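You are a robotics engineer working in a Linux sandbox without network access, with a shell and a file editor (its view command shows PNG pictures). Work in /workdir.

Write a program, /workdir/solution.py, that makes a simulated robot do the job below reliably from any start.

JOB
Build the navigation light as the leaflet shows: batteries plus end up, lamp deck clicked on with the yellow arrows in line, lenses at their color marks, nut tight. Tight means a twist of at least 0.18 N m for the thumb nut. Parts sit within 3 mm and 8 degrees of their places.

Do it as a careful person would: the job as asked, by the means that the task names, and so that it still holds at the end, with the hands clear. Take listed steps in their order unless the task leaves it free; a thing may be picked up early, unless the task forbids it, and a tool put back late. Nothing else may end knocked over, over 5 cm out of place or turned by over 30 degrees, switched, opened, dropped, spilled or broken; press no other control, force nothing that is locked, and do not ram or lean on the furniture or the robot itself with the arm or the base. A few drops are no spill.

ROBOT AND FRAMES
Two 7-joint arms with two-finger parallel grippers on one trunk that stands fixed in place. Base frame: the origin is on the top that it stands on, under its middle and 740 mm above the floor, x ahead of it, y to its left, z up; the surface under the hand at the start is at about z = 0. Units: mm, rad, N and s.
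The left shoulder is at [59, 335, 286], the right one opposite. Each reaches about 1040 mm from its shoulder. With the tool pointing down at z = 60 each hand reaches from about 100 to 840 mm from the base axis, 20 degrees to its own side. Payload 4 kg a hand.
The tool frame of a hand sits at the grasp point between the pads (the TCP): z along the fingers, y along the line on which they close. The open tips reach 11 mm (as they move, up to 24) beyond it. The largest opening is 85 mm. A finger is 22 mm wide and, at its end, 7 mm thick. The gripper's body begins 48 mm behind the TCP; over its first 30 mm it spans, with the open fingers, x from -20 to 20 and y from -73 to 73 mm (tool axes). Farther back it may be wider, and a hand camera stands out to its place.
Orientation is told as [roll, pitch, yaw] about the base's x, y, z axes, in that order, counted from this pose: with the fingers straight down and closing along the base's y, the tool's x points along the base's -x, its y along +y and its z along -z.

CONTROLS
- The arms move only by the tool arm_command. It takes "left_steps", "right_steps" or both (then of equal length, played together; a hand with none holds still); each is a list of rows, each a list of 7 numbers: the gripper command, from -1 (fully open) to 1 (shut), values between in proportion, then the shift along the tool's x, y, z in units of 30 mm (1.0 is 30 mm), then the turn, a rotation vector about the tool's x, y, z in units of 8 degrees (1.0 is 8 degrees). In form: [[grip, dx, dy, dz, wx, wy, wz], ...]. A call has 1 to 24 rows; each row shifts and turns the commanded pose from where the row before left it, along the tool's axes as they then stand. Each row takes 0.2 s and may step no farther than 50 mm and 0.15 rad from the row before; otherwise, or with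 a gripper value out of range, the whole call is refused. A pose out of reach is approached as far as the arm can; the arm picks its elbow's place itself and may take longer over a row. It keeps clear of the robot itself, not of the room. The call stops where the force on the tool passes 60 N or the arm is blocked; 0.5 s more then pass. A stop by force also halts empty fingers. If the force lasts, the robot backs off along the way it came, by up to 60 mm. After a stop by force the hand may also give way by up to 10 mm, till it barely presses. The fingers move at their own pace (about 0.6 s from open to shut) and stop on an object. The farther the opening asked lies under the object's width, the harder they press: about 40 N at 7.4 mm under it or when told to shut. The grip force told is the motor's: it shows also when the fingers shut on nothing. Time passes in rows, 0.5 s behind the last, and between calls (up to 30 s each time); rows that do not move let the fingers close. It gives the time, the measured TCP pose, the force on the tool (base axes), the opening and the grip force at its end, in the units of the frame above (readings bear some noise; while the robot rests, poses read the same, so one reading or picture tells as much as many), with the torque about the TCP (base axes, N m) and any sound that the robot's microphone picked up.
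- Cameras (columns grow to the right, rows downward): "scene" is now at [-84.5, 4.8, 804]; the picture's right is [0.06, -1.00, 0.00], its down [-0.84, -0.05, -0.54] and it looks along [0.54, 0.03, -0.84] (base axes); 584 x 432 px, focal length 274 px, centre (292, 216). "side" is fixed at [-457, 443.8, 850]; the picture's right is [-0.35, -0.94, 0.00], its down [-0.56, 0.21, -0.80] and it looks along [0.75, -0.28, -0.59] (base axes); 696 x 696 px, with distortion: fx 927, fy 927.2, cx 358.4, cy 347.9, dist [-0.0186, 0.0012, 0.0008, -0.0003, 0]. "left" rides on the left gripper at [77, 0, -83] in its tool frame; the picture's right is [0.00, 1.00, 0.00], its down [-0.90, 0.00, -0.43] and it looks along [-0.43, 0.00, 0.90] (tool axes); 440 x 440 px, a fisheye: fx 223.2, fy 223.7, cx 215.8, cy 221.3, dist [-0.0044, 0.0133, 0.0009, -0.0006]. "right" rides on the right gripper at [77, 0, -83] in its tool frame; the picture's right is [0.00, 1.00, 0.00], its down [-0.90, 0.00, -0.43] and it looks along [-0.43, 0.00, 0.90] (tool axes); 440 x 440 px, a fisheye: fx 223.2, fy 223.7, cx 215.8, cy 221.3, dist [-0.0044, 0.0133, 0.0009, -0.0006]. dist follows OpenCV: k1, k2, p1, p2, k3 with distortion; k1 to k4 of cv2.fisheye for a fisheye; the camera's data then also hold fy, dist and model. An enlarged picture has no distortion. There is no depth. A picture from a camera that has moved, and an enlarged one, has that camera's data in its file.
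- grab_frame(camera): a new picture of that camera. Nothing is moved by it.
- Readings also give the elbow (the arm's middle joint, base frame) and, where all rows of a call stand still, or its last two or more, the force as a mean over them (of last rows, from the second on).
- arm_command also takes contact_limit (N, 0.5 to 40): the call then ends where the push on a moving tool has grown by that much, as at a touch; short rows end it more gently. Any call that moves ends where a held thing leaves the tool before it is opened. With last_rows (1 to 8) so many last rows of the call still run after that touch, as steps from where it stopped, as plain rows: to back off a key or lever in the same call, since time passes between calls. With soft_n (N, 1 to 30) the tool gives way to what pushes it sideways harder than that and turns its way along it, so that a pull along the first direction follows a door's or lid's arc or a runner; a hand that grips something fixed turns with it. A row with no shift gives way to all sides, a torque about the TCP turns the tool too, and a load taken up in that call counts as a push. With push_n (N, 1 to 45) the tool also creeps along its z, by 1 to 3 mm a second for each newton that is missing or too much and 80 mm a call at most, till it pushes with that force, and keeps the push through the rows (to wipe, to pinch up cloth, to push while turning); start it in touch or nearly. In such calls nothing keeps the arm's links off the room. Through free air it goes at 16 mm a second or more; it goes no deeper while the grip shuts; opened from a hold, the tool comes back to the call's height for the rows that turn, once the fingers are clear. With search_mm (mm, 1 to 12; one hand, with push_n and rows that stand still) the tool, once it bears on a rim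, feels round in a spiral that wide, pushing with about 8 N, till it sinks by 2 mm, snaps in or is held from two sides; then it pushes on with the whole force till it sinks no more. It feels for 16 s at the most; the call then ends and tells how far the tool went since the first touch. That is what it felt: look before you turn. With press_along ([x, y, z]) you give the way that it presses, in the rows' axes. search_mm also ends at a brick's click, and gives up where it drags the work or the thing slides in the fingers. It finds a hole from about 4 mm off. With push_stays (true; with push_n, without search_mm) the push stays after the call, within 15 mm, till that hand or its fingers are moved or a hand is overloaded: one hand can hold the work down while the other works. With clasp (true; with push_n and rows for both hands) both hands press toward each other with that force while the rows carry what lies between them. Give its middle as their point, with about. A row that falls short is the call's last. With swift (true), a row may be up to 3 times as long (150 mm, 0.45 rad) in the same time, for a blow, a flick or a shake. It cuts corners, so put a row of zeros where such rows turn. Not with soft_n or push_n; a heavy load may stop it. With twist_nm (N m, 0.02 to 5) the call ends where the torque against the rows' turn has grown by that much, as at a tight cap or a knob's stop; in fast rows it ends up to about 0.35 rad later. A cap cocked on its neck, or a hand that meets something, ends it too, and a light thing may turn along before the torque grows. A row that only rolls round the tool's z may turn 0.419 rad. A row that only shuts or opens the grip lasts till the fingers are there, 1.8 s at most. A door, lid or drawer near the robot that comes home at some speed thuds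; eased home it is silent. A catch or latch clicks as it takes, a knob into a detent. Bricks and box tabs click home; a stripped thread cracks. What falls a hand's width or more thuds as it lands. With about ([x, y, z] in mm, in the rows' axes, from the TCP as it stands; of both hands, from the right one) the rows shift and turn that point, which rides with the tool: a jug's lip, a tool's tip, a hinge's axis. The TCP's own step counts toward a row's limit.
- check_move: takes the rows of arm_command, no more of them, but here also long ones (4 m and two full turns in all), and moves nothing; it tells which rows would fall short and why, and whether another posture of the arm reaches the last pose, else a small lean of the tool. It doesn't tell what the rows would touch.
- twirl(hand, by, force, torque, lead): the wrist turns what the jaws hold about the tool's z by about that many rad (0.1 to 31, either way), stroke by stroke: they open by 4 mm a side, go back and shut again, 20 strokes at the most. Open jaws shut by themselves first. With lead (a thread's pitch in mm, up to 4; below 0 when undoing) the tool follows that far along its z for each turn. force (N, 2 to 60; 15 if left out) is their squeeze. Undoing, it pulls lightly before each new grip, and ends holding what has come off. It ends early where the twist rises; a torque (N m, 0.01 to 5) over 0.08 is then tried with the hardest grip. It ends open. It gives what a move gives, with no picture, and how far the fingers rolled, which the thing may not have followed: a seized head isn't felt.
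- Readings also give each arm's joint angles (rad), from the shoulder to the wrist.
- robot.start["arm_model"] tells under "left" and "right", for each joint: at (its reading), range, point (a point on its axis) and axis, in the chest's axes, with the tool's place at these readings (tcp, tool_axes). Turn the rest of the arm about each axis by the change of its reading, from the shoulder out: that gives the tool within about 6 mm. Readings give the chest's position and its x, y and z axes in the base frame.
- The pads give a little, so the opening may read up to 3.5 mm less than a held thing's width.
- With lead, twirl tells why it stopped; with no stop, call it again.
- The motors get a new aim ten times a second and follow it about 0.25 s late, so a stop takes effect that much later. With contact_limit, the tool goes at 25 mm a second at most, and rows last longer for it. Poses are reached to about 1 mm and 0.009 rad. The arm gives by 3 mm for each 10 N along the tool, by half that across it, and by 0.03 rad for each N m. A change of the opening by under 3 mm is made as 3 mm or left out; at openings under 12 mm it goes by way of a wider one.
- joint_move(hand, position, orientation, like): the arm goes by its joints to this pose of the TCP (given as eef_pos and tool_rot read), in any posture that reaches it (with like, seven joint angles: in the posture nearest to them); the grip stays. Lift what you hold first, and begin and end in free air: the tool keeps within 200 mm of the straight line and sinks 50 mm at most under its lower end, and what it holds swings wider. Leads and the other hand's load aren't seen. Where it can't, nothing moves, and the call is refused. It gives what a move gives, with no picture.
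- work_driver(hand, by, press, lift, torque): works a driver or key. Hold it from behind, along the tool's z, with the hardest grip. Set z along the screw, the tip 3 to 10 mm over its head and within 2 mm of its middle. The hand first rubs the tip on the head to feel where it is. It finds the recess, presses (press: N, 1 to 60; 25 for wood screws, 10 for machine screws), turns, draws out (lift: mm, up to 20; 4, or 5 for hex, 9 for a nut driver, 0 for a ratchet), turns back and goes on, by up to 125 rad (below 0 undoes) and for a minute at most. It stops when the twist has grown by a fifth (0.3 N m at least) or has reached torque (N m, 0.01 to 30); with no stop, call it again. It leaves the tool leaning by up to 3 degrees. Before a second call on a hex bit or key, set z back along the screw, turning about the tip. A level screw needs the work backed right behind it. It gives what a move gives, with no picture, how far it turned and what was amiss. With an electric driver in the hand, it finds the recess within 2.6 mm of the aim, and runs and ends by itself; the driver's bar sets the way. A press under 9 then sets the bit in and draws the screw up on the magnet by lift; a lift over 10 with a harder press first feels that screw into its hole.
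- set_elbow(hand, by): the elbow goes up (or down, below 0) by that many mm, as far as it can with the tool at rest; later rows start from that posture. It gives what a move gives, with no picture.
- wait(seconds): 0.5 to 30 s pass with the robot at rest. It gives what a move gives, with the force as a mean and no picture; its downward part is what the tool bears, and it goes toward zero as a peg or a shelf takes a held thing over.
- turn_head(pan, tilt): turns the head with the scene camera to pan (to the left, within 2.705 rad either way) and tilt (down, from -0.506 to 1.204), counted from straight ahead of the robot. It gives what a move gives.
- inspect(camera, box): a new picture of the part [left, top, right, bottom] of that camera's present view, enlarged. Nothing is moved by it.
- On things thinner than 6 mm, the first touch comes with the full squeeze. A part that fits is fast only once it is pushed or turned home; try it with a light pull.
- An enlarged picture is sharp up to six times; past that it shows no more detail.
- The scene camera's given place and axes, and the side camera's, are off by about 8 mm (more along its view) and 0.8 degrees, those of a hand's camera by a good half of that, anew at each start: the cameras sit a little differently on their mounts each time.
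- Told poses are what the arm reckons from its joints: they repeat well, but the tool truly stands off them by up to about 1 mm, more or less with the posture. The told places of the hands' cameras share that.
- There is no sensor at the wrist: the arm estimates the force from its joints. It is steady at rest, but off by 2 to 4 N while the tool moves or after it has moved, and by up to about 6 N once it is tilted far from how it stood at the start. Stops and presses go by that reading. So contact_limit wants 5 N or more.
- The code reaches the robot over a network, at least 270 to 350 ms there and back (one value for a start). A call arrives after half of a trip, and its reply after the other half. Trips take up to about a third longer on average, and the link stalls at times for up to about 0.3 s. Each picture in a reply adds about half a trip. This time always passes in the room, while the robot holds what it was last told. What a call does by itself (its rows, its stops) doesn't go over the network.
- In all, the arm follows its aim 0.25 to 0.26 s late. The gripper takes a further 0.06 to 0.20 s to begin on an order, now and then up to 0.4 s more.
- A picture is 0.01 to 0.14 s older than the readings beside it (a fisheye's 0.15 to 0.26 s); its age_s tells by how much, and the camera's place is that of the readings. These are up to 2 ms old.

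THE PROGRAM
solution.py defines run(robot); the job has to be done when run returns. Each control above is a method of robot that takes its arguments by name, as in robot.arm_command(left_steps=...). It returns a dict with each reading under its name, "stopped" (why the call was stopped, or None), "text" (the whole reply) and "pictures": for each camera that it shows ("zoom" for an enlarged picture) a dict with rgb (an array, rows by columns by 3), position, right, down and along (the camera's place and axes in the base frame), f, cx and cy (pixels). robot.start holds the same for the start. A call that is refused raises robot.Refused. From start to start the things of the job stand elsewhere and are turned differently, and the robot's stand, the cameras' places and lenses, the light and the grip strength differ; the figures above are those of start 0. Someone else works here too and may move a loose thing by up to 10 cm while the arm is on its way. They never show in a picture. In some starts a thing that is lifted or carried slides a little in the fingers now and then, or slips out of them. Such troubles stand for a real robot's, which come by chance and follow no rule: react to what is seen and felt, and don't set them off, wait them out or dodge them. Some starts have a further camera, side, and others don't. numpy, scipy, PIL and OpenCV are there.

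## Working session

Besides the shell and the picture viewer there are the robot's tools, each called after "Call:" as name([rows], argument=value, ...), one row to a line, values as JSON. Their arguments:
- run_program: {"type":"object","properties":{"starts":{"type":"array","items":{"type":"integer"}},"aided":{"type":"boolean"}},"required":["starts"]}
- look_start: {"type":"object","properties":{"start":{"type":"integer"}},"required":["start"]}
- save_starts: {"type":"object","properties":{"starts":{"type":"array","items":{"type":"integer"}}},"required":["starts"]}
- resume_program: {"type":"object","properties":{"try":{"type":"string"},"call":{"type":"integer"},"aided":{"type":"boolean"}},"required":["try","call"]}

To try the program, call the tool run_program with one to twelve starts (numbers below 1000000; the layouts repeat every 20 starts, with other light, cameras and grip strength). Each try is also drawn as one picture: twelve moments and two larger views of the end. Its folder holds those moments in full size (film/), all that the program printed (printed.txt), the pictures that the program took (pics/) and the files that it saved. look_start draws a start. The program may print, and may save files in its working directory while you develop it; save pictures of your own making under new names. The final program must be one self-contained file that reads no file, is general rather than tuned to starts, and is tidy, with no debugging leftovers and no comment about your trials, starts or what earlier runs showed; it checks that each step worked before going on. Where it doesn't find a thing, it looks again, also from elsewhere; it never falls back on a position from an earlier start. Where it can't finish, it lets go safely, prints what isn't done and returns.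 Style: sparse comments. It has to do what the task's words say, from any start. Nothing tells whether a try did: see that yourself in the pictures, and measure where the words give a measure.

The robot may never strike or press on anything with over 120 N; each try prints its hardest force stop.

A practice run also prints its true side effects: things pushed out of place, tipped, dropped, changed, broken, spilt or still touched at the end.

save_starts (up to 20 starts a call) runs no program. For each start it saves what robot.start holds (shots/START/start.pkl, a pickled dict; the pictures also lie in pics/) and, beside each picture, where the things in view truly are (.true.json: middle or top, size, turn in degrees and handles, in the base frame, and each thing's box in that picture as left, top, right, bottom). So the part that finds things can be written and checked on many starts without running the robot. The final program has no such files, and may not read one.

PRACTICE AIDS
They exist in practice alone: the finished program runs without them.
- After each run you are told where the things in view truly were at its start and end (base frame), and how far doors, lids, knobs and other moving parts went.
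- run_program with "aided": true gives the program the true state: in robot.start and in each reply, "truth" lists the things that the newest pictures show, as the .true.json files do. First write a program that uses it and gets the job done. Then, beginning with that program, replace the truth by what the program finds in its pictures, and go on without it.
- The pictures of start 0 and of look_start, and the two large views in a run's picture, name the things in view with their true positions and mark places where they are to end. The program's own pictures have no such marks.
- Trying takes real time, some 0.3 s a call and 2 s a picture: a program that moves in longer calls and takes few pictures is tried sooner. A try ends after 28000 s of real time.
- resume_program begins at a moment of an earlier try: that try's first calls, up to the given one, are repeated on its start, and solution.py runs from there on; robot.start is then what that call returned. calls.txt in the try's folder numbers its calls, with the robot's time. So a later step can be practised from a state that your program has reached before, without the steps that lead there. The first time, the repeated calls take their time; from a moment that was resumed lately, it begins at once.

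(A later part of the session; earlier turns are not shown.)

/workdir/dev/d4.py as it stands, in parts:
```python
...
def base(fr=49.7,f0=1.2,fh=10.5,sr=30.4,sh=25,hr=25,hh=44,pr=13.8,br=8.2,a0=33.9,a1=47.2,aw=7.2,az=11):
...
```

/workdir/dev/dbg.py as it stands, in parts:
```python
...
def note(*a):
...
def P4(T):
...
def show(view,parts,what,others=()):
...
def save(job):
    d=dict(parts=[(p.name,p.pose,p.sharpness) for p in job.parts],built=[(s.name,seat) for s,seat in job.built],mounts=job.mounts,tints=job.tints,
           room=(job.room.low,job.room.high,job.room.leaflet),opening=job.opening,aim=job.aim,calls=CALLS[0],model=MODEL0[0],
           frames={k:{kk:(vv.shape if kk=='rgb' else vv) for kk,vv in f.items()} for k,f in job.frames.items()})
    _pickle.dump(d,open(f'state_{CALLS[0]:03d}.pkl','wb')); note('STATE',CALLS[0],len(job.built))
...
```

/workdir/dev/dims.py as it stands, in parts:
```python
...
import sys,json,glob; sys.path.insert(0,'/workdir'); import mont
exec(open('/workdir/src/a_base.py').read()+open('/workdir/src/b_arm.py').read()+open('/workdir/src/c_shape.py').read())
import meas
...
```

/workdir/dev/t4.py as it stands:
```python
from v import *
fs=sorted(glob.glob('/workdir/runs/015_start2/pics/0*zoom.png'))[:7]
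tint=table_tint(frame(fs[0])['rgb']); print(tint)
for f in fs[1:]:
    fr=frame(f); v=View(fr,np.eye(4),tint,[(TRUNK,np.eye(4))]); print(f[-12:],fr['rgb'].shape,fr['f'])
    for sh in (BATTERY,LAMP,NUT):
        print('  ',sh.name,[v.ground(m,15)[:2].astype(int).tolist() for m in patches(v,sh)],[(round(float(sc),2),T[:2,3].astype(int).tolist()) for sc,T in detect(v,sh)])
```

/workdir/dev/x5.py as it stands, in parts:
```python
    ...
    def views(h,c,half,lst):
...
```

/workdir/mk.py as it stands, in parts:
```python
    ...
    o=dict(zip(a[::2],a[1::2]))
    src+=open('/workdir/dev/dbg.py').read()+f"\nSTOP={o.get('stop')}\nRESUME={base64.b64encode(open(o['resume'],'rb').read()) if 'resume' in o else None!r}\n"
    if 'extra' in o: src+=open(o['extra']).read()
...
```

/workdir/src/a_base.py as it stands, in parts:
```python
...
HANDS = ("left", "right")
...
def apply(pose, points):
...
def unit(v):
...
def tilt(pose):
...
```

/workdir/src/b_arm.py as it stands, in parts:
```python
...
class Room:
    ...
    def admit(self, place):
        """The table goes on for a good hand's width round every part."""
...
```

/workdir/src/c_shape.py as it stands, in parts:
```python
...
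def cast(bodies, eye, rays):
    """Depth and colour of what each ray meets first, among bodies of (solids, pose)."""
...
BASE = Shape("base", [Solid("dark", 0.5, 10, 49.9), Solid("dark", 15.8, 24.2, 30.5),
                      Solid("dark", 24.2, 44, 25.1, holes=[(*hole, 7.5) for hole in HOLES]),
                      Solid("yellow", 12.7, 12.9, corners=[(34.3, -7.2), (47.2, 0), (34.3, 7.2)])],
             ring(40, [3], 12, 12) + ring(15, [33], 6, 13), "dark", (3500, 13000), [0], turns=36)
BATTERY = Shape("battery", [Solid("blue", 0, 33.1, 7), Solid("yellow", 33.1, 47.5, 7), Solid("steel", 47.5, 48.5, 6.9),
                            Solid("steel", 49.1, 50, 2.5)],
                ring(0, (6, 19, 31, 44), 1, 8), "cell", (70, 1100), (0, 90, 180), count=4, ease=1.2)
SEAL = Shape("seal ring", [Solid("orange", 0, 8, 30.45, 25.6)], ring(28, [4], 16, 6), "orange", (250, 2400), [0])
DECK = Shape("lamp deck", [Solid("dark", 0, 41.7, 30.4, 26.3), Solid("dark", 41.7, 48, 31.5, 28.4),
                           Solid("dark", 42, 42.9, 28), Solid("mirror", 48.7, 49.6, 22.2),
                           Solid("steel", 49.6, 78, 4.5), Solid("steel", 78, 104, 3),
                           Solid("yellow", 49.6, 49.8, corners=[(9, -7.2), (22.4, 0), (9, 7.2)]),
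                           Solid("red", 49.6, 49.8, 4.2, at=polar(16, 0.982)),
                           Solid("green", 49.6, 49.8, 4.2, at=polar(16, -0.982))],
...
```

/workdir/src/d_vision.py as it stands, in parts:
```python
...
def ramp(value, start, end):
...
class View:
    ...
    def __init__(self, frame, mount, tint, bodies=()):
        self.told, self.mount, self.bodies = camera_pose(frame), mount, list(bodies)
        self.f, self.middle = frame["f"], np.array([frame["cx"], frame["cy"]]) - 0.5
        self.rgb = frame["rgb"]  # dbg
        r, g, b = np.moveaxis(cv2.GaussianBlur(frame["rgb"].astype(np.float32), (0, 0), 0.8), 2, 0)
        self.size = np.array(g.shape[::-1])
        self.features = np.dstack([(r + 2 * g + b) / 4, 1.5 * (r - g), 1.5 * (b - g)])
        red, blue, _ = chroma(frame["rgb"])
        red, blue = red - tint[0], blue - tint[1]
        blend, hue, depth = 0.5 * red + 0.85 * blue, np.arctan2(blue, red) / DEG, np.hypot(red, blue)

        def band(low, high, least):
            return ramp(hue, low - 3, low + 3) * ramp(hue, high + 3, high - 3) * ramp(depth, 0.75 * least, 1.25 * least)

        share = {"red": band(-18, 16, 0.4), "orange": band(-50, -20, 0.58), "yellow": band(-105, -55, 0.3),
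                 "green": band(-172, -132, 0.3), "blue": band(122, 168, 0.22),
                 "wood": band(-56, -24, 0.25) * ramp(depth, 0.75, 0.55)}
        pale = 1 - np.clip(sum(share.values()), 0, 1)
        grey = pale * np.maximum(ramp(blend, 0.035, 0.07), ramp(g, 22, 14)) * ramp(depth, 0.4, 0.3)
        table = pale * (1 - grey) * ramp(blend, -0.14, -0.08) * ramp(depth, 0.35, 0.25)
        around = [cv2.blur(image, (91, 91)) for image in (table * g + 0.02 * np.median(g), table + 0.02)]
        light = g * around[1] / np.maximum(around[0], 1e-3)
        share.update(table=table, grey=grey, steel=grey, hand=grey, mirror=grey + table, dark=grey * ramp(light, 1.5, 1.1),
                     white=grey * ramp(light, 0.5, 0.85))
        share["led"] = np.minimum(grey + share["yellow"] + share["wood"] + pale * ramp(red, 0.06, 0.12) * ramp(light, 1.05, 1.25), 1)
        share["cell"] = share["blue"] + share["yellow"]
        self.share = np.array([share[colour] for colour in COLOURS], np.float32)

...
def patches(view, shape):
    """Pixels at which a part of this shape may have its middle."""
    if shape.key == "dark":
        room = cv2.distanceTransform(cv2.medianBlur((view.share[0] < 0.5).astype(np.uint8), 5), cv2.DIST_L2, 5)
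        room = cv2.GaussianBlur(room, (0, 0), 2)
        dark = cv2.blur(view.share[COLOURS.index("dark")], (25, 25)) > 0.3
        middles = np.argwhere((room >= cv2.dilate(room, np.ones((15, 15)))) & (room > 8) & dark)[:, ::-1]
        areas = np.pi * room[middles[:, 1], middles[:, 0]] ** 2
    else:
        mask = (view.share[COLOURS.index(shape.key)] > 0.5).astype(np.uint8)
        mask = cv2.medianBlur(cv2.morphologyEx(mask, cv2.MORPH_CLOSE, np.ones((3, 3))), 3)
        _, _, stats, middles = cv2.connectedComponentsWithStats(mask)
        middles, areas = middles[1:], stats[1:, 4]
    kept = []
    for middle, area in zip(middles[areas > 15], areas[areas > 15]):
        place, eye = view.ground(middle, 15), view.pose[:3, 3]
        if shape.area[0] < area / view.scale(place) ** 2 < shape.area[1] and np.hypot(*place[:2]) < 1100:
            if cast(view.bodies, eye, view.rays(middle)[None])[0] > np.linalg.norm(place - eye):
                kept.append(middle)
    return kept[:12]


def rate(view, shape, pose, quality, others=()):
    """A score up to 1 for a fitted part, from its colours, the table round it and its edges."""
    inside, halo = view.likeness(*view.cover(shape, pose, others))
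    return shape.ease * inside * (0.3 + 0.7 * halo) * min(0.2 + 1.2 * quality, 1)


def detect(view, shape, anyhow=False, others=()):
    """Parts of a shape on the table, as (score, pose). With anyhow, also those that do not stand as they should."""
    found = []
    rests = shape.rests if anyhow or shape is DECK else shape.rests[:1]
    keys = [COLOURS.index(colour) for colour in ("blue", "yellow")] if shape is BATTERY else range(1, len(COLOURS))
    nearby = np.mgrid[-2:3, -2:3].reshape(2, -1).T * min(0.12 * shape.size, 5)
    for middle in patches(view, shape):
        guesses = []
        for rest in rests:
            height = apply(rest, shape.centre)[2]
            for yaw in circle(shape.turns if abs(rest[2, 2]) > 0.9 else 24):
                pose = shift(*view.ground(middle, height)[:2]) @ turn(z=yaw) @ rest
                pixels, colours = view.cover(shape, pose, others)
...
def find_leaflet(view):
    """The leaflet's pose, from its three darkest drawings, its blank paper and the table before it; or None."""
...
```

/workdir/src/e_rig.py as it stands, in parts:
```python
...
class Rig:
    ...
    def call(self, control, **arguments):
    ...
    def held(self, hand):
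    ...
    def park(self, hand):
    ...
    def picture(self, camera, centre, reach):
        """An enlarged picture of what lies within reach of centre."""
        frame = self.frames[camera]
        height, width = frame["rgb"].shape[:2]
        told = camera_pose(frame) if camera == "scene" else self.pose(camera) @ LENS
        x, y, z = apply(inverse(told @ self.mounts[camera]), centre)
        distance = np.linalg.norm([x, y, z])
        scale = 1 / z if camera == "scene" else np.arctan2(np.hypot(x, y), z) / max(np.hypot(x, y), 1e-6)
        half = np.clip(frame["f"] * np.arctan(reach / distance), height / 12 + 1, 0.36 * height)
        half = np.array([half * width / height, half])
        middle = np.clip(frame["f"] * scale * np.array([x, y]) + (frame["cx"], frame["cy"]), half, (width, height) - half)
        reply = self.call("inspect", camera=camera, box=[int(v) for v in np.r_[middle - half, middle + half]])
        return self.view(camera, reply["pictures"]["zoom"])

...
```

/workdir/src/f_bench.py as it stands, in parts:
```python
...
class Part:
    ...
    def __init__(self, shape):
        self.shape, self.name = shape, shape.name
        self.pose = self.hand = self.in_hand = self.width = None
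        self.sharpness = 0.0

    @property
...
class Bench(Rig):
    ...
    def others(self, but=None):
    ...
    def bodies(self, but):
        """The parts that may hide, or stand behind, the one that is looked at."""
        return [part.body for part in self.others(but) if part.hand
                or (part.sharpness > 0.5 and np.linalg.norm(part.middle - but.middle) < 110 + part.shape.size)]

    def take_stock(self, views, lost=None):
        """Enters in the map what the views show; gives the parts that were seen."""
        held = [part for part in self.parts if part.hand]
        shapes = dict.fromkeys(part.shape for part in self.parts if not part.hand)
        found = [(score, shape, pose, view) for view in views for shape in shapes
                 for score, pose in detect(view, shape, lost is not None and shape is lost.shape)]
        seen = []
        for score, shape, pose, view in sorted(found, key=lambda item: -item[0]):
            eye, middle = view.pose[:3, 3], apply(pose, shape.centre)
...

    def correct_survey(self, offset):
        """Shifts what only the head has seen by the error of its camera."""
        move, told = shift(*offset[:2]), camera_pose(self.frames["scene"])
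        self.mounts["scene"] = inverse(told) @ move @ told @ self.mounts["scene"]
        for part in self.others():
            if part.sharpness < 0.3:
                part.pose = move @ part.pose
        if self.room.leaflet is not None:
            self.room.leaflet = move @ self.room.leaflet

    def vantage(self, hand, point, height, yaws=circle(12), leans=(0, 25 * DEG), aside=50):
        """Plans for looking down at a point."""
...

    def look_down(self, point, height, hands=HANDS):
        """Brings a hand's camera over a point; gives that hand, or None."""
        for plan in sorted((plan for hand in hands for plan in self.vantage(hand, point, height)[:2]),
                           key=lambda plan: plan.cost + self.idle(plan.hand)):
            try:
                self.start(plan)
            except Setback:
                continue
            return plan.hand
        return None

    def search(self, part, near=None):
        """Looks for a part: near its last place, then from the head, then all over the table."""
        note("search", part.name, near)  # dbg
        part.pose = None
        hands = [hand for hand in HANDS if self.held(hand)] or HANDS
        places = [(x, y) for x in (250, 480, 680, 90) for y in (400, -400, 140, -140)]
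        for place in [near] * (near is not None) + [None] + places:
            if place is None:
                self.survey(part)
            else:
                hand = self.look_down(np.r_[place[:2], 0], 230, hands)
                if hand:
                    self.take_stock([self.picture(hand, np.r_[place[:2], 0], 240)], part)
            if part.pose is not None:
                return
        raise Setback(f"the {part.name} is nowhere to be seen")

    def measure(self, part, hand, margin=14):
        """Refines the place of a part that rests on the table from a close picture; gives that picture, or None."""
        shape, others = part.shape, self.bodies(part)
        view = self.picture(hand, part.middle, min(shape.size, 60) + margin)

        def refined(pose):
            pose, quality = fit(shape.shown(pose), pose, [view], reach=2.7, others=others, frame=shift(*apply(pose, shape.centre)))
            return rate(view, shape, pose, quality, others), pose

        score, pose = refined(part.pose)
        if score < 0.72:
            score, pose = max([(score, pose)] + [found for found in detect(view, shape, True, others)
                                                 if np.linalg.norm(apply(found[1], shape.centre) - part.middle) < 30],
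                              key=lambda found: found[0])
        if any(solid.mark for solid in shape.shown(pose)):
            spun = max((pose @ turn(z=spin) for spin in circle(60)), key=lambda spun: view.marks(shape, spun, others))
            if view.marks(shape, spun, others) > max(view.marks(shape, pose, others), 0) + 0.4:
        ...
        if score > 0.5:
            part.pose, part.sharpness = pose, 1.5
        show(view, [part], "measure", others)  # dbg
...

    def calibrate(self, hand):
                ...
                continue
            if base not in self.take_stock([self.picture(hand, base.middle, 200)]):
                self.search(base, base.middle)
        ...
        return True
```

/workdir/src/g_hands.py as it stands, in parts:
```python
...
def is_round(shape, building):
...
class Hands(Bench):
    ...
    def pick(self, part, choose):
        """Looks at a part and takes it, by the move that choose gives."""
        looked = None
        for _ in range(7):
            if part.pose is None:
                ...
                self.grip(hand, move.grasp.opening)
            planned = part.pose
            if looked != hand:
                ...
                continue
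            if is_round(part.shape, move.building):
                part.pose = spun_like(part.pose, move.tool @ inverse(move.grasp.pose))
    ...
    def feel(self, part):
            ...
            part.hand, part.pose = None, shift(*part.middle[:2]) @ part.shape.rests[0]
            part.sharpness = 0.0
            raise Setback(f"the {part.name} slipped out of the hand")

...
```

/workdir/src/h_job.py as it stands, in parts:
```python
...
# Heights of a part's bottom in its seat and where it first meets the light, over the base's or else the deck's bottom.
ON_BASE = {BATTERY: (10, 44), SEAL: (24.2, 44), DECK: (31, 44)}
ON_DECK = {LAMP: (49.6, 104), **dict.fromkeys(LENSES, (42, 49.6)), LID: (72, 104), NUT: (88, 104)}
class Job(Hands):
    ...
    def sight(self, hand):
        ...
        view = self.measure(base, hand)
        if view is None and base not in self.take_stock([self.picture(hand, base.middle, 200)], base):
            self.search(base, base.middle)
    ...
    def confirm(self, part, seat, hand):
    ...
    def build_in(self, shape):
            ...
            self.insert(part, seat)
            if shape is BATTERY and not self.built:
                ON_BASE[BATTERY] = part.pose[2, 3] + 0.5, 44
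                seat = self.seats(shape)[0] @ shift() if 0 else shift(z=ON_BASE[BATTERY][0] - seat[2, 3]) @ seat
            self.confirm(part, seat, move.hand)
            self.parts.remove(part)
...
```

```bash
cd /workdir; python - <<'E'
import re
def sub(f,a,b,n=1):
    s=open(f).read(); assert s.count(a)>=1,(f,a); open(f,'w').write(s.replace(a,b) if n==0 else s.replace(a,b,n))
V='src/d_vision.py'
sub(V,'''        share["cell"] = share["blue"] + share["yellow"]
''','''        share["blue"] = share["blue"] + grey * ramp(hue, 70, 105) * ramp(depth, 0.08, 0.14)
        share["cell"] = share["blue"] + share["yellow"]
''')
sub(V,'''np.ones((3, 3))), 3)''','''np.ones((5, 5))), 3)''')
sub(V,'''    rests = shape.rests if anyhow or shape is DECK else shape.rests[:1]
''','''    rests = shape.rests if anyhow or shape is DECK else shape.rests[:1]
''')
sub(V,'''    return shape.ease * inside * (0.3 + 0.7 * halo) * min(0.2 + 1.2 * quality, 1)''',
'''    usual = tilt(pose) < 0.3 or shape is DECK
    return shape.ease * inside * (0.3 + 0.7 * halo) * min(0.2 + 1.2 * quality, 1) * (1 if usual else 0.88)''')
sub('src/c_shape.py','"cell", (70, 1100), (0, 90, 180)','"cell", (50, 1100), (0, 90)')
sub('src/e_rig.py','height / 12 + 1, 0.36 * height)','height / 12 + 1, 0.26 * height)')
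B='src/f_bench.py'
s=open(B).read()
a=s.index('    def take_stock'); b=s.index('    def correct_survey')
s=s[:a]+'''    def take_stock(self, views, wanted, lost=None):
        """Enters in the map those of the wanted parts that the views show, and gives them. The lost one may lie anyhow."""
        found = [(score, shape, pose, view) for view in views for shape in dict.fromkeys(part.shape for part in wanted)
                 for score, pose in detect(view, shape, lost is not None and shape is lost.shape)]
        fixed = [part for part in self.others() if part not in wanted or (part is self.base and part.shape is not BASE)]
        seen = []
        for score, shape, pose, view in sorted(found, key=lambda item: -item[0]):
            eye, middle = view.pose[:3, 3], apply(pose, shape.centre)
            free = [part for part in wanted if part.shape is shape and part not in seen]
            outside = np.any(middle[:2] < self.room.low) or np.any(middle[:2] > self.room.high)
            if not free or score < (0.6 if outside else 0.47):
                continue
            known = [part for part in seen + fixed if part not in free]
            rays = unit(apply(pose, shape.hull[::5]) * 0.7 + middle * 0.3 - eye)
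            if np.isfinite(cast([part.body for part in known], eye, rays)[0]).mean() > 0.55 or any(
                    np.linalg.norm((part.middle - middle)[:2]) < 0.4 * min(part.shape.size + shape.size, 100)
                    for part in known if not part.hand):
                continue
            part = min(free, key=lambda part: 45 if part.pose is None else np.linalg.norm(part.middle - middle))
            note(f"   seen {shape.name} {score:.2f} {P4(pose)} was {P4(part.pose)}")  # dbg
            part.pose, part.exact = pose, False
            seen.append(part)
            self.room.admit(middle)
        show(views[len(views) // 3], seen, "stock")  # dbg
        return seen

    def survey(self, lost=None):
        """Looks over the table from the head."""
        for hand in HANDS:
            if not self.held(hand):
                self.park(hand)
        self.call("turn_head", pan=0.0, tilt=1.1)
        self.frames["scene"] = self.call("grab_frame", camera="scene")["pictures"]["scene"]
        if "scene" not in self.tints:
            self.picture("scene", (330, 0, 0), 250)
        if self.room.leaflet is None:
            self.room.leaflet = find_leaflet(self.view("scene", self.frames["scene"]))
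            note("leaflet", P4(self.room.leaflet))  # dbg
        tiles = [(x, y, 0) for x in (110, 290, 490, 730) for y in (-400, -135, 135, 400)]
        return self.take_stock([self.picture("scene", tile, 150) for tile in tiles],
                               [part for part in self.parts if not part.hand], lost)

'''+s[b:]
s=s.replace('        self.sharpness = 0.0\n','        self.exact = False\n')
s=s.replace('(part.sharpness > 0.5 and','(part.exact and').replace('if part.sharpness < 0.3:','if not part.exact:').replace('part.pose, part.sharpness = pose, 1.5','part.pose, part.exact = pose, True')
s=s.replace('''    def look_down(self, point, height, hands=HANDS):
        """Brings a hand's camera over a point; gives that hand, or None."""
        for plan in sorted((plan for hand in hands for plan in self.vantage(hand, point, height)[:2]),''','''    def look_down(self, point, hands):
        """Brings a hand's camera high over a point; gives that hand, or None."""
        for plan in sorted((plan for hand in hands for plan in self.vantage(hand, point, 250, aside=-10)[:2]),''')
s=s.replace('''                hand = self.look_down(np.r_[place[:2], 0], 230, hands)
                if hand:
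                    self.take_stock([self.picture(hand, np.r_[place[:2], 0], 240)], part)''','''                hand = self.look_down(np.r_[place[:2], 0], hands)
                if hand:
                    self.take_stock([self.picture(hand, np.r_[place[:2], 0], 190)], [part], part)''')
s=s.replace("places = [(x, y) for x in (250, 480, 680, 90) for y in (400, -400, 140, -140)]","places = [(x, y) for x in (300, 500, 110, 700) for y in (390, 130, -130, -390)]")
s=s.replace("if base not in self.take_stock([self.picture(hand, base.middle, 200)]):","if not self.take_stock([self.picture(hand, base.middle, 150)], [base]):")
s=s.replace("- part.middle) < 30],","- part.middle) < 15 + margin],")
open(B,'w').write(s)
H='src/g_hands.py'
s=open(H).read()
a=s.index('            planned = part.pose'); b=s.index('            if is_round(part.shape, move.building):')
s=s[:a]+'''            if not self.measure(part, hand, 26):
                self.search(part, part.middle)
                continue
'''+s[b:]
s=s.replace('        looked = None\n','').replace('            part.sharpness = 0.0\n','            part.exact = False\n')
open(H,'w').write(s)
J='src/h_job.py'
s=open(J).read()
s=s.replace('BATTERY: (10, 44)','BATTERY: (18, 44)')
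a=s.index('            if shape is BATTERY and not self.built'); b=s.index('            self.confirm(part, seat')
s=s[:a]+s[b:]
s=s.replace("if view is None and base not in self.take_stock([self.picture(hand, base.middle, 200)], base):","if view is None and not self.take_stock([self.picture(hand, base.middle, 200)], [base]):")
open(J,'w').write(s)
s=open('dev/dbg.py').read().replace('p.sharpness','p.exact'); open('dev/dbg.py','w').write(s)
E
grep -n sharpness src/*.py; cd dev; python t1.py 2>&1 | tail -20; python t4.py | grep -A1 zoom
```

```text
20 leaflet [15.14 24.51] 0.5 0.3
20 [-0.16 -0.04] 4.3
  cell block 0.92 0.93 ; base 0.79 0.8 ; lamp deck 0.79 0.8 !0.31light  ; lid 0.9 0.89 !0.37lamp d !0.37lamp d ; seal ring 0.78 0.75 ; white lens 0.82 0.81 ; green lens 0.92 0.91 ; red lens 0.83 0.78 ; battery 0.75 0.86 0.89 0.85 0.84 ; thumb nut 0.82 0.81 ; lamp ring 0.67 0.68 0.65 0.72 !0.31batter 
21 leaflet [-10.94  19.09] 2.0 0.2
21 [-0.19 -0.04] 4.8
  cell block 0.88 0.88 0.9 0.88 ; base 0.9 ; lamp deck 0.89 0.88 ; lid 0.96 0.96 !0.45lamp d !0.42lamp d ; seal ring 0.74 0.72 0.78 0.77 ; white lens 0.6 0.63 !0.3[ 79 271] ; green lens 0.68 0.69 ; red lens 0.76 0.71 0.78 0.77 ; battery 0.75 0.79 0.91 0.79 0.83 0.7 ; thumb nut 0.78 0.8 0.8 0.81 ; lamp ring 0.56 0.53 !0.32batter !0.31batter !0.35batter !0.34batter !0.35batter !0.36batter 
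22 leaflet [-19.22  22.1 ] -0.3 0.2
22 [-0.19 -0.03] 6.2
  cell block 0.84 0.87 ; base 0.84 0.86 ; lamp deck 0.82 0.82 ; lid 0.9 0.9 ; seal ring 0.79 ; white lens 0.59 0.55 !0.34[ 525 -616] ; green lens 0.91 0.92 ; red lens 0.75 0.75 ; battery 0.76 0.78 0.9 0.76 0.89 0.8 0.84 0.82 0.76 0.86 ; thumb nut 0.8 ; lamp ring 0.6 0.61 0.61 0.6 !0.41batter !0.38batter !0.4batter !0.4batter !0.4batter !0.46batter !0.36batter !0.43batter !0.32batter !0.46batter 
23 leaflet [-4.9  -0.26] -1.8 0.2
23 [-0.19 -0.03] 4.0
  cell block 0.84 0.84 0.88 0.85 ; base 0.88 0.91 ; lamp deck 0.76 0.79 ; lid 0.95 0.92 ; seal ring 0.61 ; white lens 0.69 !0.36[ 447 -555] ; green lens 0.87 0.89 ; red lens 0.8 0.79 0.84 0.83 ; battery 0.72 0.69 0.71 0.79 0.75 0.69 0.71 0.81 ; thumb nut 0.81 0.81 0.81 0.81 ; lamp ring 0.63 0.63 !0.33[ 425 -531] !0.38batter !0.35batter !0.39batter !0.36batter !0.38batter !0.32batter !0.34batter !0.37batter 
24 leaflet [19.99  5.41] -1.1 0.2
24 [-0.18 -0.01] 4.4
  cell block 0.92 0.91 0.93 0.9 ; base 0.93 0.93 0.87 ; lamp deck 0.53 0.61 ; lid 0.95 0.94 !0.38lamp d !0.39lamp d ; seal ring 0.78 0.78 ; white lens 0.8 0.79 !0.35[ 482 -552] ; green lens 0.88 ; red lens 0.75 0.76 ; battery 0.77 0.73 0.77 0.84 0.87 0.7 0.76 0.73 0.87 ; thumb nut 0.78 0.75 0.8 0.8 ; lamp ring 0.65 !0.32batter !0.32batter !0.34batter !0.37batter !0.38batter !0.34batter !0.36batter !0.34batter 
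25 leaflet [ 4.64 -1.75] 1.1 0.2
25 [-0.17 -0.03] 3.2
  cell block 0.86 ; base 0.94 0.95 ; lamp deck 0.58 0.57 ; lid 0.93 !0.33lamp d !0.35lamp d ; seal ring 0.78 0.8 ; white lens 0.75 !0.47[ 383 -669] !0.43[ 382 -666] ; green lens 0.85 0.84 0.88 0.85 ; red lens 0.65 0.65 ; battery 0.66 0.66 0.76 0.69 0.64 0.79 0.69 0.74 ; thumb nut  ; lamp ring 0.55 0.59 !0.34batter !0.34batter !0.34batter !0.34batter 
009_zoom.png (432, 584, 3) 849.0
   battery [[256, -88], [175, -143]] [(0.76, [258, -89])]
--
010_zoom.png (432, 584, 3) 794.6
   battery [[423, -261], [365, -4], [275, 216], [256, -88], [175, -143]] [(0.7, [366, -3]), (0.86, [277, 216]), (0.76, [258, -89])]
--
011_zoom.png (432, 584, 3) 849.0
   battery [[275, 216]] [(0.89, [276, 217])]
--
012_zoom.png (432, 584, 3) 994.7
   battery [[428, -261]] []
--
013_zoom.png (432, 584, 3) 946.0
   battery [[427, -261], [365, -4]] [(0.74, [366, -3])]
--
014_zoom.png (432, 584, 3) 994.7
   battery [[558, 396]] [(0.78, [556, 395])]
```

```bash
cd /workdir; ./mk.py stop 6
```

```text
(no output)
```

Call:
run_program(starts=[2], aided=true)

```text
start 2: the program ran to its end; ended at 344 s after 200 calls; force stops 0; side effects: none; picture: runs/016_start2/film.png
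truly, at the start (base frame, mm): light base middle [284.0, 115.0, 22.0], turned -40.0 degrees; battery middle [271.0, 216.0, 25.0], turned -79.0 degrees; battery middle [543.0, 392.0, 25.0], turned -130.0 degrees; battery middle [360.0, -2.0, 25.0], turned -171.0 degrees; battery middle [255.0, -87.0, 25.0], turned 13.0 degrees; seal ring middle [444.0, -13.0, 4.0], turned 73.0 degrees; lamp ring middle [296.0, -11.0, 10.0], turned -86.0 degrees; lens segment middle [496.0, 74.0, 18.0], turned 127.0 degrees; lens segment middle [530.0, 224.0, 18.0], turned 38.0 degrees; lens segment middle [490.0, 291.0, 18.0], turned -69.0 degrees; lid middle [285.0, -175.0, 8.0], turned 19.0 degrees; lamp deck middle [167.0, -182.0, 32.0], turned -36.0 degrees; thumb nut middle [426.0, -258.0, 8.0], turned -48.0 degrees; cell block middle [420.0, 168.0, 9.0], turned -90.0 degrees; navigation light leaflet middle [651.0, -92.0, 133.0], turned -92.0 degrees
truly, at the end (base frame, mm): light base middle [282.0, 112.0, 22.0], turned -39.0 degrees; battery middle [283.0, 99.0, 44.0], turned -42.0 degrees; battery middle [268.0, 111.0, 43.0], turned 140.0 degrees; battery middle [280.0, 126.0, 43.0], turned -156.0 degrees; battery middle [296.0, 114.0, 43.0], turned -41.0 degrees; seal ring middle [282.0, 112.0, 38.0], turned 104.0 degrees; lamp ring middle [296.0, -11.0, 10.0], turned -86.0 degrees; lens segment middle [496.0, 74.0, 18.0], turned 127.0 degrees; lens segment middle [530.0, 224.0, 18.0], turned 38.0 degrees; lens segment middle [490.0, 291.0, 18.0], turned -69.0 degrees; lid middle [285.0, -175.0, 8.0], turned 19.0 degrees; lamp deck middle [279.0, 117.0, 97.0], turned -39.0 degrees; thumb nut middle [426.0, -258.0, 8.0], turned -48.0 degrees; cell block middle [420.0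, 168.0, 9.0], turned -90.0 degrees; navigation light leaflet middle [651.0, -92.0, 133.0], turned -92.0 degrees
```

```bash
cd /workdir; grep -v '^  #' runs/016_start2/log.txt | cut -c1-200 | tail -75
```

```text
   seen base 0.94 (285.3 111.1 -0.0|y50.1 t0.0) was (282.5 114.9 -0.0|y50.0 t0.0)
   measure base 0.99 (284.8 110.9 -0.0|y50.1 t0.0) was (285.3 111.1 -0.0|y50.1 t0.0) TRUE d[ 1.3 -3.9  0.2] y-40.0 t0
calibrated right q0.77 (284.1 115.2 -0.0|y49.9 t0.0) [((0.09), (0.8)), ((0.26), (0.74)), ((0.09), (0.79)), ((0.19), (0.83)), ((0.07), (0.75))] [ 2.94 -4.49 -3.75] [-11.4    1.75   0.23]
STATE 46 0
pick battery right True cost 0.19 tool (267.9 211.8 59.0|y-120.0 t0.0) goal (285.3 101.5 18.0|y-85.1 t0.0)
   measure battery 0.92 (272.0 215.4 -0.0|y-0.0 t0.0) was (270.9 217.0 -0.0|y-0.0 t0.0) TRUE d[-0.1  1.  -0. ] y-79.0 t0
   measure base 0.97 (284.1 115.2 -0.0|y49.8 t0.0) was (284.1 115.2 -0.0|y49.9 t0.0) TRUE d[0.1 0.2 0.2] y-40.0 t0
   grip battery q0.89 [0.1 -0.0 0.2|0.1 -0.0 -0.0] loose q0.88 [0.3 -0.0 0.1|0.2 -0.1 -0.2] TRUE d[ 0.3 -0.3 -0.4] y-44.0 t1
   battery height -0.2 off [ 0.51 -0.4 ]
   battery height -0.3 off [ 0.41 -0.18]
   measure base 0.97 (284.2 114.9 -0.0|y49.7 t0.0) was (284.1 115.2 -0.0|y49.8 t0.0) TRUE d[0.1 0.2 0.2] y-40.0 t0
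   confirm battery q0.87 (-9.8 -9.8 18.4|y-135.0 t0.1) TRUE d[0.3 0.1 0.4] y-44.0 t0
STATE 64 1
pick battery right True cost 0.06 tool (360.9 2.3 59.0|y-100.0 t0.0) goal (283.0 128.6 18.0|y94.7 t0.0)
   measure battery 0.89 (360.6 -1.7 -0.0|y0.0 t0.0) was (359.9 -3.6 -0.0|y-0.0 t0.0) TRUE d[-0.1 -1.6 -0. ] y-171.0 t0
   measure base 0.92 (284.3 115.0 -0.0|y49.8 t0.0) was (284.2 114.9 -0.0|y49.7 t0.0) TRUE d[ 0.2 -0.1 12.2] y-40.0 t0
   grip battery q0.71 [-0.2 0.1 -0.3|0.0 -0.4 -0.1] loose q0.73 [-0.6 0.1 -0.2|0.1 0.1 -1.4] TRUE d[ 0.5 -0.2 -0.2] y-156.0 t1
   battery height 0.2 off [-0.06 -0.22]
   battery height 0.2 off [-0.15 -0.09]
   measure base 0.90 (284.1 114.7 -0.0|y49.8 t0.0) was (284.3 115.0 -0.0|y49.8 t0.0) TRUE d[ 0.3 -0.  12.2] y-40.0 t0
   confirm battery q0.97 (10.0 10.4 18.4|y45.2 t0.2) TRUE d[ 0.7 -0.1  0.4] y-156.0 t0
STATE 82 2
pick battery right True cost 0.44 tool (255.5 -84.2 59.0|y-120.0 t0.0) goal (297.9 115.8 18.0|y4.8 t0.0)
   measure battery 0.96 (255.8 -86.8 -0.0|y-0.0 t0.0) was (252.5 -89.4 0.0|y0.0 t0.0) TRUE d[-2.5 -2.4  0. ] y13.0 t0
   measure base 0.93 (283.8 115.0 -0.0|y50.1 t0.0) was (284.1 114.7 -0.0|y49.8 t0.0) TRUE d[ 0.1 -0.3 12.2] y-40.0 t0
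   grip battery q0.85 [-0.1 0.1 -0.0|-0.1 -0.6 -0.1] loose q0.83 [-0.0 0.1 -0.0|-0.2 -1.0 -1.4] TRUE d[0.8 0.5 0.6] y-42.0 t1
   battery height 0.3 off [0.38 0.5 ]
   battery height 0.3 off [0.39 0.66]
   measure base 0.88 (284.0 114.9 -0.0|y50.0 t0.0) was (283.8 115.0 -0.0|y50.1 t0.0) TRUE d[-0.2 -0.  12.2] y-40.0 t0
   confirm battery q0.90 (10.4 -10.1 18.3|y-45.0 t0.3) TRUE d[ 0.3 -0.6  0.3] y-42.0 t0
STATE 100 3
pick battery left True cost 1.18 tool (551.4 389.6 59.0|y-80.0 t0.0) goal (270.2 113.7 18.0|y-175.0 t0.0)
   measure battery 0.71 (542.1 391.7 0.0|y0.0 t0.0) was (550.3 395.6 -0.0|y-0.0 t0.0) TRUE d[ 7.3  3.6 -0. ] y-130.0 t0
   measure base 0.85 (282.8 115.2 -0.0|y50.2 t0.0) was (284.0 114.9 -0.0|y50.0 t0.0) TRUE d[-0.  -0.1 12.2] y-40.0 t0
   grip battery q0.93 [-0.0 0.3 -0.1|-0.1 -0.4 0.3] loose q0.93 [0.2 0.1 -0.5|-0.1 -0.7 3.1] TRUE d[-1.   0.6 -0.4] y138.0 t0
   battery height 0.3 off [-0.07  0.52]
   battery height 0.3 off [-0.06  0.46]
   measure base 0.81 (282.2 114.5 -0.0|y50.2 t0.0) was (282.8 115.2 -0.0|y50.2 t0.0) TRUE d[-1.2  0.2 12.2] y-40.0 t0
   confirm battery q0.67 (-9.5 10.2 18.6|y135.4 t0.4) TRUE d[-1.7 -0.   0.5] y138.0 t0
STATE 119 4
pick seal ring left True cost 0.16 tool (431.1 -39.0 26.5|y150.0 t0.0) goal (282.2 114.5 24.2|y50.2 t0.0)
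   measure seal ring 0.87 (442.4 -13.1 0.0|y-0.0 t0.0) was (444.6 -15.7 0.0|y0.0 t0.0) TRUE d[ 0.6 -2.7  0. ] y73.0 t0
   measure base 0.80 (282.6 114.8 -0.0|y50.1 t0.0) was (282.2 114.5 -0.0|y50.2 t0.0) TRUE d[-1.8 -0.5 12.2] y-40.0 t0
   grip seal ring q0.38 [-0.1 0.1 -0.0|-0.0 -0.1 -0.2] loose q0.76 [-1.4 0.1 2.1|0.1 -3.6 -0.5] TRUE d[-1.   1.1  0.2] y104.0 t0
   measure base 0.57 (282.2 115.3 -0.0|y50.2 t0.0) was (282.6 114.8 -0.0|y50.1 t0.0) TRUE d[-1.4 -0.2 12.2] y-40.0 t0
   confirm seal ring q0.60 (-1.4 -1.2 27.5|y-139.4 t0.2) TRUE d[-2.8  1.4 -9.5] y99.0 t27
STATE 136 5
pick lamp deck left False cost 3.87 tool (178.8 -163.5 39.7|y53.7 t29.7) goal (389.0 -120.0 30.4|y60.0 t88.5)
   measure lamp deck 0.43 (200.4 -145.7 30.4|y-133.7 t88.5) was (199.3 -147.4 30.4|y-134.9 t88.5) TRUE d[-4.4 -2.2 -0.2] y-36.0 t89
search lamp deck [ 162.57 -184.19   31.75]
   seen lamp deck 0.57 (202.4 -143.4 30.4|y-134.5 t88.5) was None
pick lamp deck left False cost 3.57 tool (182.0 -159.6 39.7|y54.1 t29.7) goal (415.0 -23.0 30.4|y-90.0 t88.5)
   measure lamp deck 0.74 (202.4 -143.6 30.4|y-133.7 t88.5) was (202.4 -143.4 30.4|y-134.5 t88.5) TRUE d[-1.1  1.6 -0.2] y-36.0 t89
   grip lamp deck q0.28 [-0.0 0.0 0.0|0.0 -0.1 0.5] loose q0.48 [-0.5 0.4 -0.2|0.0 -0.1 1.0] TRUE d[ 0.1 -0.   0.7] y3.0 t89
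pick lamp deck left False cost 2.90 tool (415.0 -51.0 37.4|y90.0 t34.5) goal (415.0 -75.0 0.0|y0.0 t0.0)
   measure lamp deck 0.07 (414.5 -22.7 30.4|y83.1 t88.5) was (415.0 -23.0 30.4|y82.6 t88.5) TRUE d[64.   1.  -0.2] y179.0 t89
search lamp deck [415.   -75.    31.75]
   seen lamp deck 0.64 (349.6 -23.8 30.4|y-89.8 t88.5) was None
pick lamp deck left False cost 2.78 tool (349.7 -51.8 37.4|y90.2 t34.5) goal (415.0 -75.0 0.0|y0.0 t0.0)
   measure lamp deck 0.77 (350.9 -23.4 30.4|y-90.6 t88.5) was (349.6 -23.8 30.4|y-89.8 t88.5) TRUE d[-1.2  0.2 -0.2] y179.0 t89
   grip lamp deck q0.35 [0.2 0.1 0.2|0.1 -0.2 0.5] loose q0.65 [1.2 0.4 0.7|0.1 0.2 0.4] TRUE d[-0.   1.2 -1.1] y145.0 t0
pick lamp deck left True cost 0.99 tool (415.0 -75.0 74.8|y-0.2 t0.0) goal (282.2 115.3 31.0|y50.2 t0.0)
   measure lamp deck 0.80 (415.1 -74.6 -0.0|y-125.8 t0.0) was (415.0 -75.0 0.0|y59.8 t0.0) TRUE d[-1. -1. -0.] y144.0 t0
pick lamp deck left True cost 0.82 tool (415.1 -74.6 74.8|y-5.8 t0.0) goal (282.2 115.3 31.0|y50.2 t0.0)
   measure lamp deck 0.81 (415.1 -74.2 -0.0|y-125.8 t0.0) was (415.1 -74.6 -0.0|y-125.8 t0.0) TRUE d[-0.9 -0.6 -0. ] y144.0 t0
   measure base 0.67 (282.7 115.0 -0.0|y50.0 t0.0) was (282.2 115.3 -0.0|y50.2 t0.0) TRUE d[-1.8  0.3 12.2] y-40.0 t0
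   grip lamp deck q0.35 [-0.1 0.0 -0.1|0.0 -0.3 -0.0] loose q0.73 [-1.6 0.5 -0.1|-0.0 -0.8 0.9] TRUE d[1.6 0.2 0.1] y-40.0 t0
   lamp deck height 20.1 off [-0.62  0.53]
   lamp deck height 15.5 off [-0.7   1.19]
   lamp deck height 15.4 off [-1.    0.69]
   lamp deck height 14.8 off [-1.77  0.57]
   lamp deck height 12.1 off [-4.14  1.1 ]
   measure base 0.75 (280.5 112.0 -0.0|y51.0 t0.0) was (282.7 115.0 -0.0|y50.0 t0.0) TRUE d[ 0.7  3.  12.2] y-39.0 t0
   confirm lamp deck q0.15 (0.4 0.8 31.2|y-0.6 t0.6) TRUE d[  0.9  -3.8 -13.8] y-39.0 t1
STATE 200 6
```

```bash
cd /workdir; sed -n '/STATE 119/,$p' runs/016_start2/log.txt | grep '^  #' | cut -c1-170 | sed 's/stopped in row//' | head -60; ls runs/016_start2/ | grep -E 'o1[2-9]|o2'
```

```text
  #120 [191.7] joint l  p[431.2, -39.3, 111.0] r[0.0, -0.004, 2.618] F[-0.9, -0.5, 0.9] Tz0.0 w22.4/0.0  
  #121 [193.2] arm_c l  p[431.1, -39.1, 111.0] r[0.0, -0.002, 2.618] F[-1.0, -0.6, 0.8] Tz0.0 w25.5/0.0  
  #123 [195.2] arm_c l  p[428.9, -35.9, 58.9] r[0.002, 0.006, 2.618] F[-1.6, 1.2, 0.6] Tz0.01 w25.5/0.1  
  #124 [197.3] arm_c l {'contact_limit': 9} p[429.2, -35.9, 26.8] r[0.002, 0.006, 2.618] F[-0.1, 1.1, 0.2] Tz0.03 w25.5/0.0  
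  #125 [198.8] arm_c l  p[429.2, -36.0, 27.1] r[0.004, 0.007, 2.618] F[-0.3, 0.7, 0.4] Tz0.01 w6.8/42.8  
  #126 [200.4] arm_c l  p[428.9, -35.8, 99.7] r[0.004, 0.007, 2.618] F[-1.8, 1.1, -0.2] Tz-0.21 w6.8/43.0  
  #127 [203.2] joint l  p[251.3, 88.2, 117.2] r[0.002, 0.002, -3.134] F[-0.3, 0.2, 2.1] Tz-0.12 w6.8/42.3  
  #130 [205.6] arm_c l  p[283.6, 87.3, 116.9] r[0.003, 0.073, -3.138] F[-0.4, 0.6, 1.8] Tz-0.14 w6.8/42.7  
  #131 [206.6] arm_c l  p[283.6, 87.2, 104.3] r[0.006, 0.077, -3.138] F[-2.2, -0.1, 1.0] Tz0.02 w6.8/42.6  
  #132 [207.8] arm_c l {'contact_limit': 6} p[283.7, 88.4, 96.6] r[0.004, 0.077, -3.138] F[-1.2, -0.5, 1.1] Tz0.1 w6.8/41.8  
  #133 [209.1] arm_c l  p[283.7, 88.3, 96.9] r[0.006, 0.077, -3.138] F[-1.2, -0.5, 1.2] Tz0.1 w15.0/0.2  
  #134 [210.9] arm_c l  p[278.5, 88.6, 156.3] r[0.006, 0.077, -3.138] F[-2.0, 0.8, -2.5] Tz-0.19 w15.0/0.0  
  #137 [217.3] joint l  p[136.7, -167.7, 113.2] r[-0.375, -0.365, 0.935] F[-1.1, 2.2, 0.6] Tz0.04 w15.0/0.0  
  #138 [218.9] arm_c l  p[136.8, -167.9, 113.5] r[-0.375, -0.363, 0.937] F[-1.1, 2.3, 0.6] Tz0.04 w78.9/0.1  
  #140 [221.2] joint l  p[207.3, -168.0, 112.9] r[-0.373, -0.363, 0.935] F[-1.4, 0.9, 2.5] Tz0.06 w78.9/0.0  
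  #141 [223.1] joint l  p[225.3, -175.0, 171.0] r[-0.229, -0.175, 1.293] F[-0.1, 0.5, 0.1] Tz0.24 w78.9/0.0  
  #142 [225.0] joint l  p[162.4, -194.1, 250.1] r[-0.003, 0.002, 1.571] F[-0.9, 1.8, -0.6] Tz-0.28 w78.9/0.0  
  #144 [229.2] joint l  p[225.3, -174.2, 170.5] r[-0.232, -0.169, 1.293] F[-0.9, 0.6, 0.1] Tz0.03 w78.9/0.1  
  #145 [231.1] joint l  p[210.0, -164.6, 113.4] r[-0.372, -0.365, 0.944] F[-0.1, 1.4, 2.0] Tz0.18 w78.9/0.1  
  #146 [232.4] joint l  p[139.7, -163.9, 113.3] r[-0.374, -0.366, 0.944] F[-0.5, -1.0, 3.3] Tz0.35 w78.9/0.2  
  #147 [233.4] arm_c l  p[140.1, -164.2, 113.8] r[-0.372, -0.366, 0.944] F[-0.4, -0.9, 3.2] Tz0.35 w78.9/0.0  
  #149 [235.3] arm_c l  p[167.5, -162.6, 67.1] r[-0.372, -0.368, 0.955] F[-2.1, -0.9, 1.1] Tz0.31 w78.9/0.1  
  #150 [237.6] arm_c l {'contact_limit': 9} p[182.5, -159.9, 39.5] r[-0.372, -0.368, 0.955] F[-2.3, -1.7, 1.3] Tz0.43 w78.9/0.1  
  #151 [239.3] arm_c l  p[182.4, -160.2, 39.6] r[-0.372, -0.368, 0.955] F[-1.7, -1.0, 1.6] Tz0.38 w60.5/42.6  
  #152 [240.9] arm_c l  p[181.8, -159.7, 111.9] r[-0.372, -0.368, 0.955] F[1.3, 2.5, 0.7] Tz-0.19 w60.5/43.1  
  #153 [243.6] joint l  p[415.1, -48.9, 112.1] r[0.0, -0.395, 1.569] F[-1.5, 2.7, 1.0] Tz-0.2 w60.5/42.3  
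  #155 [245.9] arm_c l  p[415.4, -49.0, 51.9] r[0.0, -0.387, 1.586] F[-0.4, 1.2, 1.1] Tz-0.12 w60.5/42.4  
  #156 [247.7] arm_c l {'contact_limit': 6} p[415.4, -49.2, 40.3] r[0.0, -0.391, 1.587] F[-2.0, 1.0, 5.8] Tz-0.15 w60.5/42.4  
  #157 [249.5] arm_c l  p[415.4, -49.2, 40.2] r[0.0, -0.391, 1.587] F[-1.1, 0.2, 2.1] Tz-0.17 w74.5/0.2  
  #158 [251.3] arm_c l  p[415.0, -72.3, 94.6] r[0.0, -0.389, 1.587] F[-1.2, 1.7, 1.3] Tz-0.19 w74.5/0.0  
  #159 [253.3] arm_c l  p[415.3, -99.5, 107.6] r[-0.002, -0.6, 1.572] F[-2.6, 0.1, 0.4] Tz-0.24 w79.2/0.1  
  #161 [256.9] joint l  p[420.3, -83.3, 250.5] r[-0.001, 0.002, 2.091] F[-0.9, -1.0, 0.1] Tz-0.18 w79.2/0.0  
  #163 [260.4] joint l  p[350.1, -100.2, 107.4] r[0.0, -0.604, 1.579] F[-1.0, 2.0, 2.5] Tz0.06 w79.2/0.1  
  #164 [261.4] arm_c l  p[350.4, -99.9, 107.6] r[0.0, -0.604, 1.571] F[-1.6, 2.1, 2.6] Tz-0.06 w79.2/0.1  
  #166 [263.3] arm_c l  p[350.3, -69.2, 63.9] r[0.0, -0.599, 1.551] F[-0.9, 0.3, 1.9] Tz-0.08 w79.2/0.1  
  #167 [265.5] arm_c l {'contact_limit': 9} p[350.5, -50.8, 36.6] r[0.001, -0.599, 1.551] F[-0.1, 1.7, 1.3] Tz0.16 w79.2/0.0  
  #168 [267.4] arm_c l  p[350.6, -51.4, 37.5] r[0.001, -0.599, 1.551] F[-0.5, 1.7, 1.5] Tz0.11 w60.9/42.0  
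  #169 [269.0] arm_c l  p[350.2, -50.3, 108.3] r[0.001, -0.599, 1.551] F[-3.0, 2.5, 1.7] Tz-0.27 w60.9/42.6  
  #170 [276.6] joint l  p[418.3, -69.1, 240.0] r[-0.014, 0.948, 1.034] F[-1.1, -0.1, -0.9] Tz-0.01 w60.9/42.1  
  #171 [278.4] joint l  p[418.1, -69.4, 100.1] r[-0.014, 0.951, 1.035] F[-3.4, 0.0, -0.1] Tz0.48 w60.9/42.4  
  #173 [280.5] arm_c l  p[420.0, -68.2, 39.5] r[-0.009, 0.942, 1.04] F[-2.6, -0.9, -3.1] Tz0.19 w60.9/42.1  
  #174 [282.3] arm_c l {'contact_limit': 6} p[419.4, -68.2, 28.0] r[-0.007, 0.944, 1.038] F[-4.1, 1.5, 1.2] Tz0.61 w60.9/42.3  
  #175 [283.6] arm_c l  p[419.5, -68.4, 26.8] r[0.002, 0.937, 1.047] F[-3.6, 1.3, -1.2] Tz0.58 w75.5/0.2  
  #176 [285.3] arm_c l  p[443.5, -26.3, 62.1] r[0.0, 0.937, 1.045] F[-3.1, 0.1, -1.0] Tz0.22 w75.5/0.0  
  #177 [288.0] joint l  p[394.6, -38.5, 224.4] r[-0.057, 0.506, 0.438] F[-2.3, -1.7, 0.9] Tz-0.11 w75.5/0.2  
  #178 [290.3] joint l  p[415.2, -75.1, 159.8] r[0.003, 0.004, 0.0] F[-2.0, 0.1, 1.7] Tz-0.13 w75.5/0.2  
  #179 [292.1] arm_c l  p[415.2, -74.9, 159.8] r[0.003, 0.004, 0.002] F[-2.0, 0.1, 1.8] Tz-0.14 w26.5/0.1  
  #181 [294.2] arm_c l  p[415.2, -74.5, 159.7] r[-0.004, -0.005, -0.103] F[-0.3, 0.4, 0.3] Tz-0.02 w26.5/0.1  
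  #183 [296.3] arm_c l  p[415.0, -74.5, 106.9] r[-0.004, -0.005, -0.103] F[0.0, 1.5, 0.1] Tz0.03 w26.5/0.0  
  #184 [298.7] arm_c l {'contact_limit': 9} p[415.3, -74.5, 74.6] r[-0.002, -0.005, -0.103] F[-1.2, 0.6, 0.8] Tz0.01 w26.5/0.0  
  #185 [299.9] arm_c l  p[415.2, -74.5, 74.5] r[-0.004, -0.005, -0.103] F[-0.8, 0.8, 0.5] Tz-0.01 w8.8/42.7  
  #186 [301.5] arm_c l  p[415.1, -74.0, 147.0] r[-0.002, -0.005, -0.103] F[-1.3, 1.9, -0.9] Tz-0.07 w8.8/42.6  
  #187 [311.4] joint l  p[222.4, 126.2, 164.6] r[-0.004, -0.003, 2.969] F[-1.8, -1.0, -1.3] Tz-0.09 w8.8/43.0  
  #190 [314.9] arm_c l  p[284.6, 114.9, 164.5] r[-0.007, 0.009, 2.978] F[0.6, 2.5, -1.6] Tz-0.15 w8.8/43.0  
  #191 [316.2] arm_c l  p[283.6, 115.2, 125.5] r[-0.012, 0.002, 2.976] F[-3.2, 2.5, 7.8] Tz0.15 w8.8/42.7  
  #192 [317.5] arm_c l {'contact_limit': 7} p[283.8, 115.1, 125.5] r[-0.014, 0.002, 2.976] F[-1.0, 0.7, 0.7] Tz0.08 w8.8/42.7 STOP: 2 (left hand): the force
  #193 [334.7] arm_c l {'push_n': 10, 'search_mm': 3} p[285.0, 116.9, 120.9] r[0.005, -0.012, 2.949] F[1.8, 3.0, 7.3] Tz-0.11 w8.8/42.8  the left tool went since the firs
  #194 [336.3] arm_c l {'push_n': 10} p[284.7, 116.4, 120.8] r[0.005, -0.012, 2.949] F[1.2, 2.8, 9.3] Tz-0.08 w8.8/42.1  
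  #195 [337.9] arm_c l {'push_n': 25} p[283.6, 116.5, 120.2] r[0.007, -0.007, 2.948] F[-3.3, 3.3, 23.7] Tz-0.12 w8.8/43.3  
  #196 [339.5] arm_c l {'push_n': 45} p[281.7, 116.7, 117.5] r[0.004, -0.014, 2.946] F[-7.1, 6.5, 42.6] Tz-0.12 w8.8/42.7  
o122_left_measure.jpg
o128_left_measure.jpg
o129_left_grip.jpg
o135_left_measure.jpg
o136_left_confirm.jpg
o139_left_measure.jpg
o143_left_stock.jpg
o148_left_measure.jpg
o154_left_grip.jpg
o160_left_measure.jpg
o162_left_stock.jpg
o165_left_measure.jpg
o172_left_grip.jpg
o180_left_measure.jpg
o182_left_measure.jpg
o188_left_measure.jpg
o189_left_grip.jpg
o199_left_measure.jpg
o200_left_confirm.jpg
```

```bash
cd /workdir; cat mont.py; R=runs/016_start2; python mont.py 3 430 $(ls $R/o1[2-9]*grip.jpg $R/o13*confirm.jpg $R/o1[34]*measure.jpg $R/o2*confirm.jpg | head -12)
```

```text
import sys,cv2,numpy as np,os
def mont(files,out,cols=4,w=480,label=True):
    ims=[]
    for f in files:
        im=cv2.imread(f) if isinstance(f,str) else f
        h=int(im.shape[0]*w/im.shape[1]); im=cv2.resize(im,(w,h),interpolation=cv2.INTER_AREA if w<im.shape[1] else cv2.INTER_CUBIC)
        if label and isinstance(f,str): cv2.putText(im,os.path.basename(f)[:-4],(4,16),0,0.5,(0,255,255),1)
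        ims.append(im)
    H=max(i.shape[0] for i in ims)
    ims=[np.pad(i,((0,H-i.shape[0]),(0,0),(0,0))) for i in ims]
    while len(ims)%cols: ims.append(np.zeros_like(ims[0]))
    cv2.imwrite(out,np.vstack([np.hstack(ims[i:i+cols]) for i in range(0,len(ims),cols)]))
if __name__=='__main__':
    mont(sys.argv[3:],'m.png',int(sys.argv[1]),int(sys.argv[2]))
```

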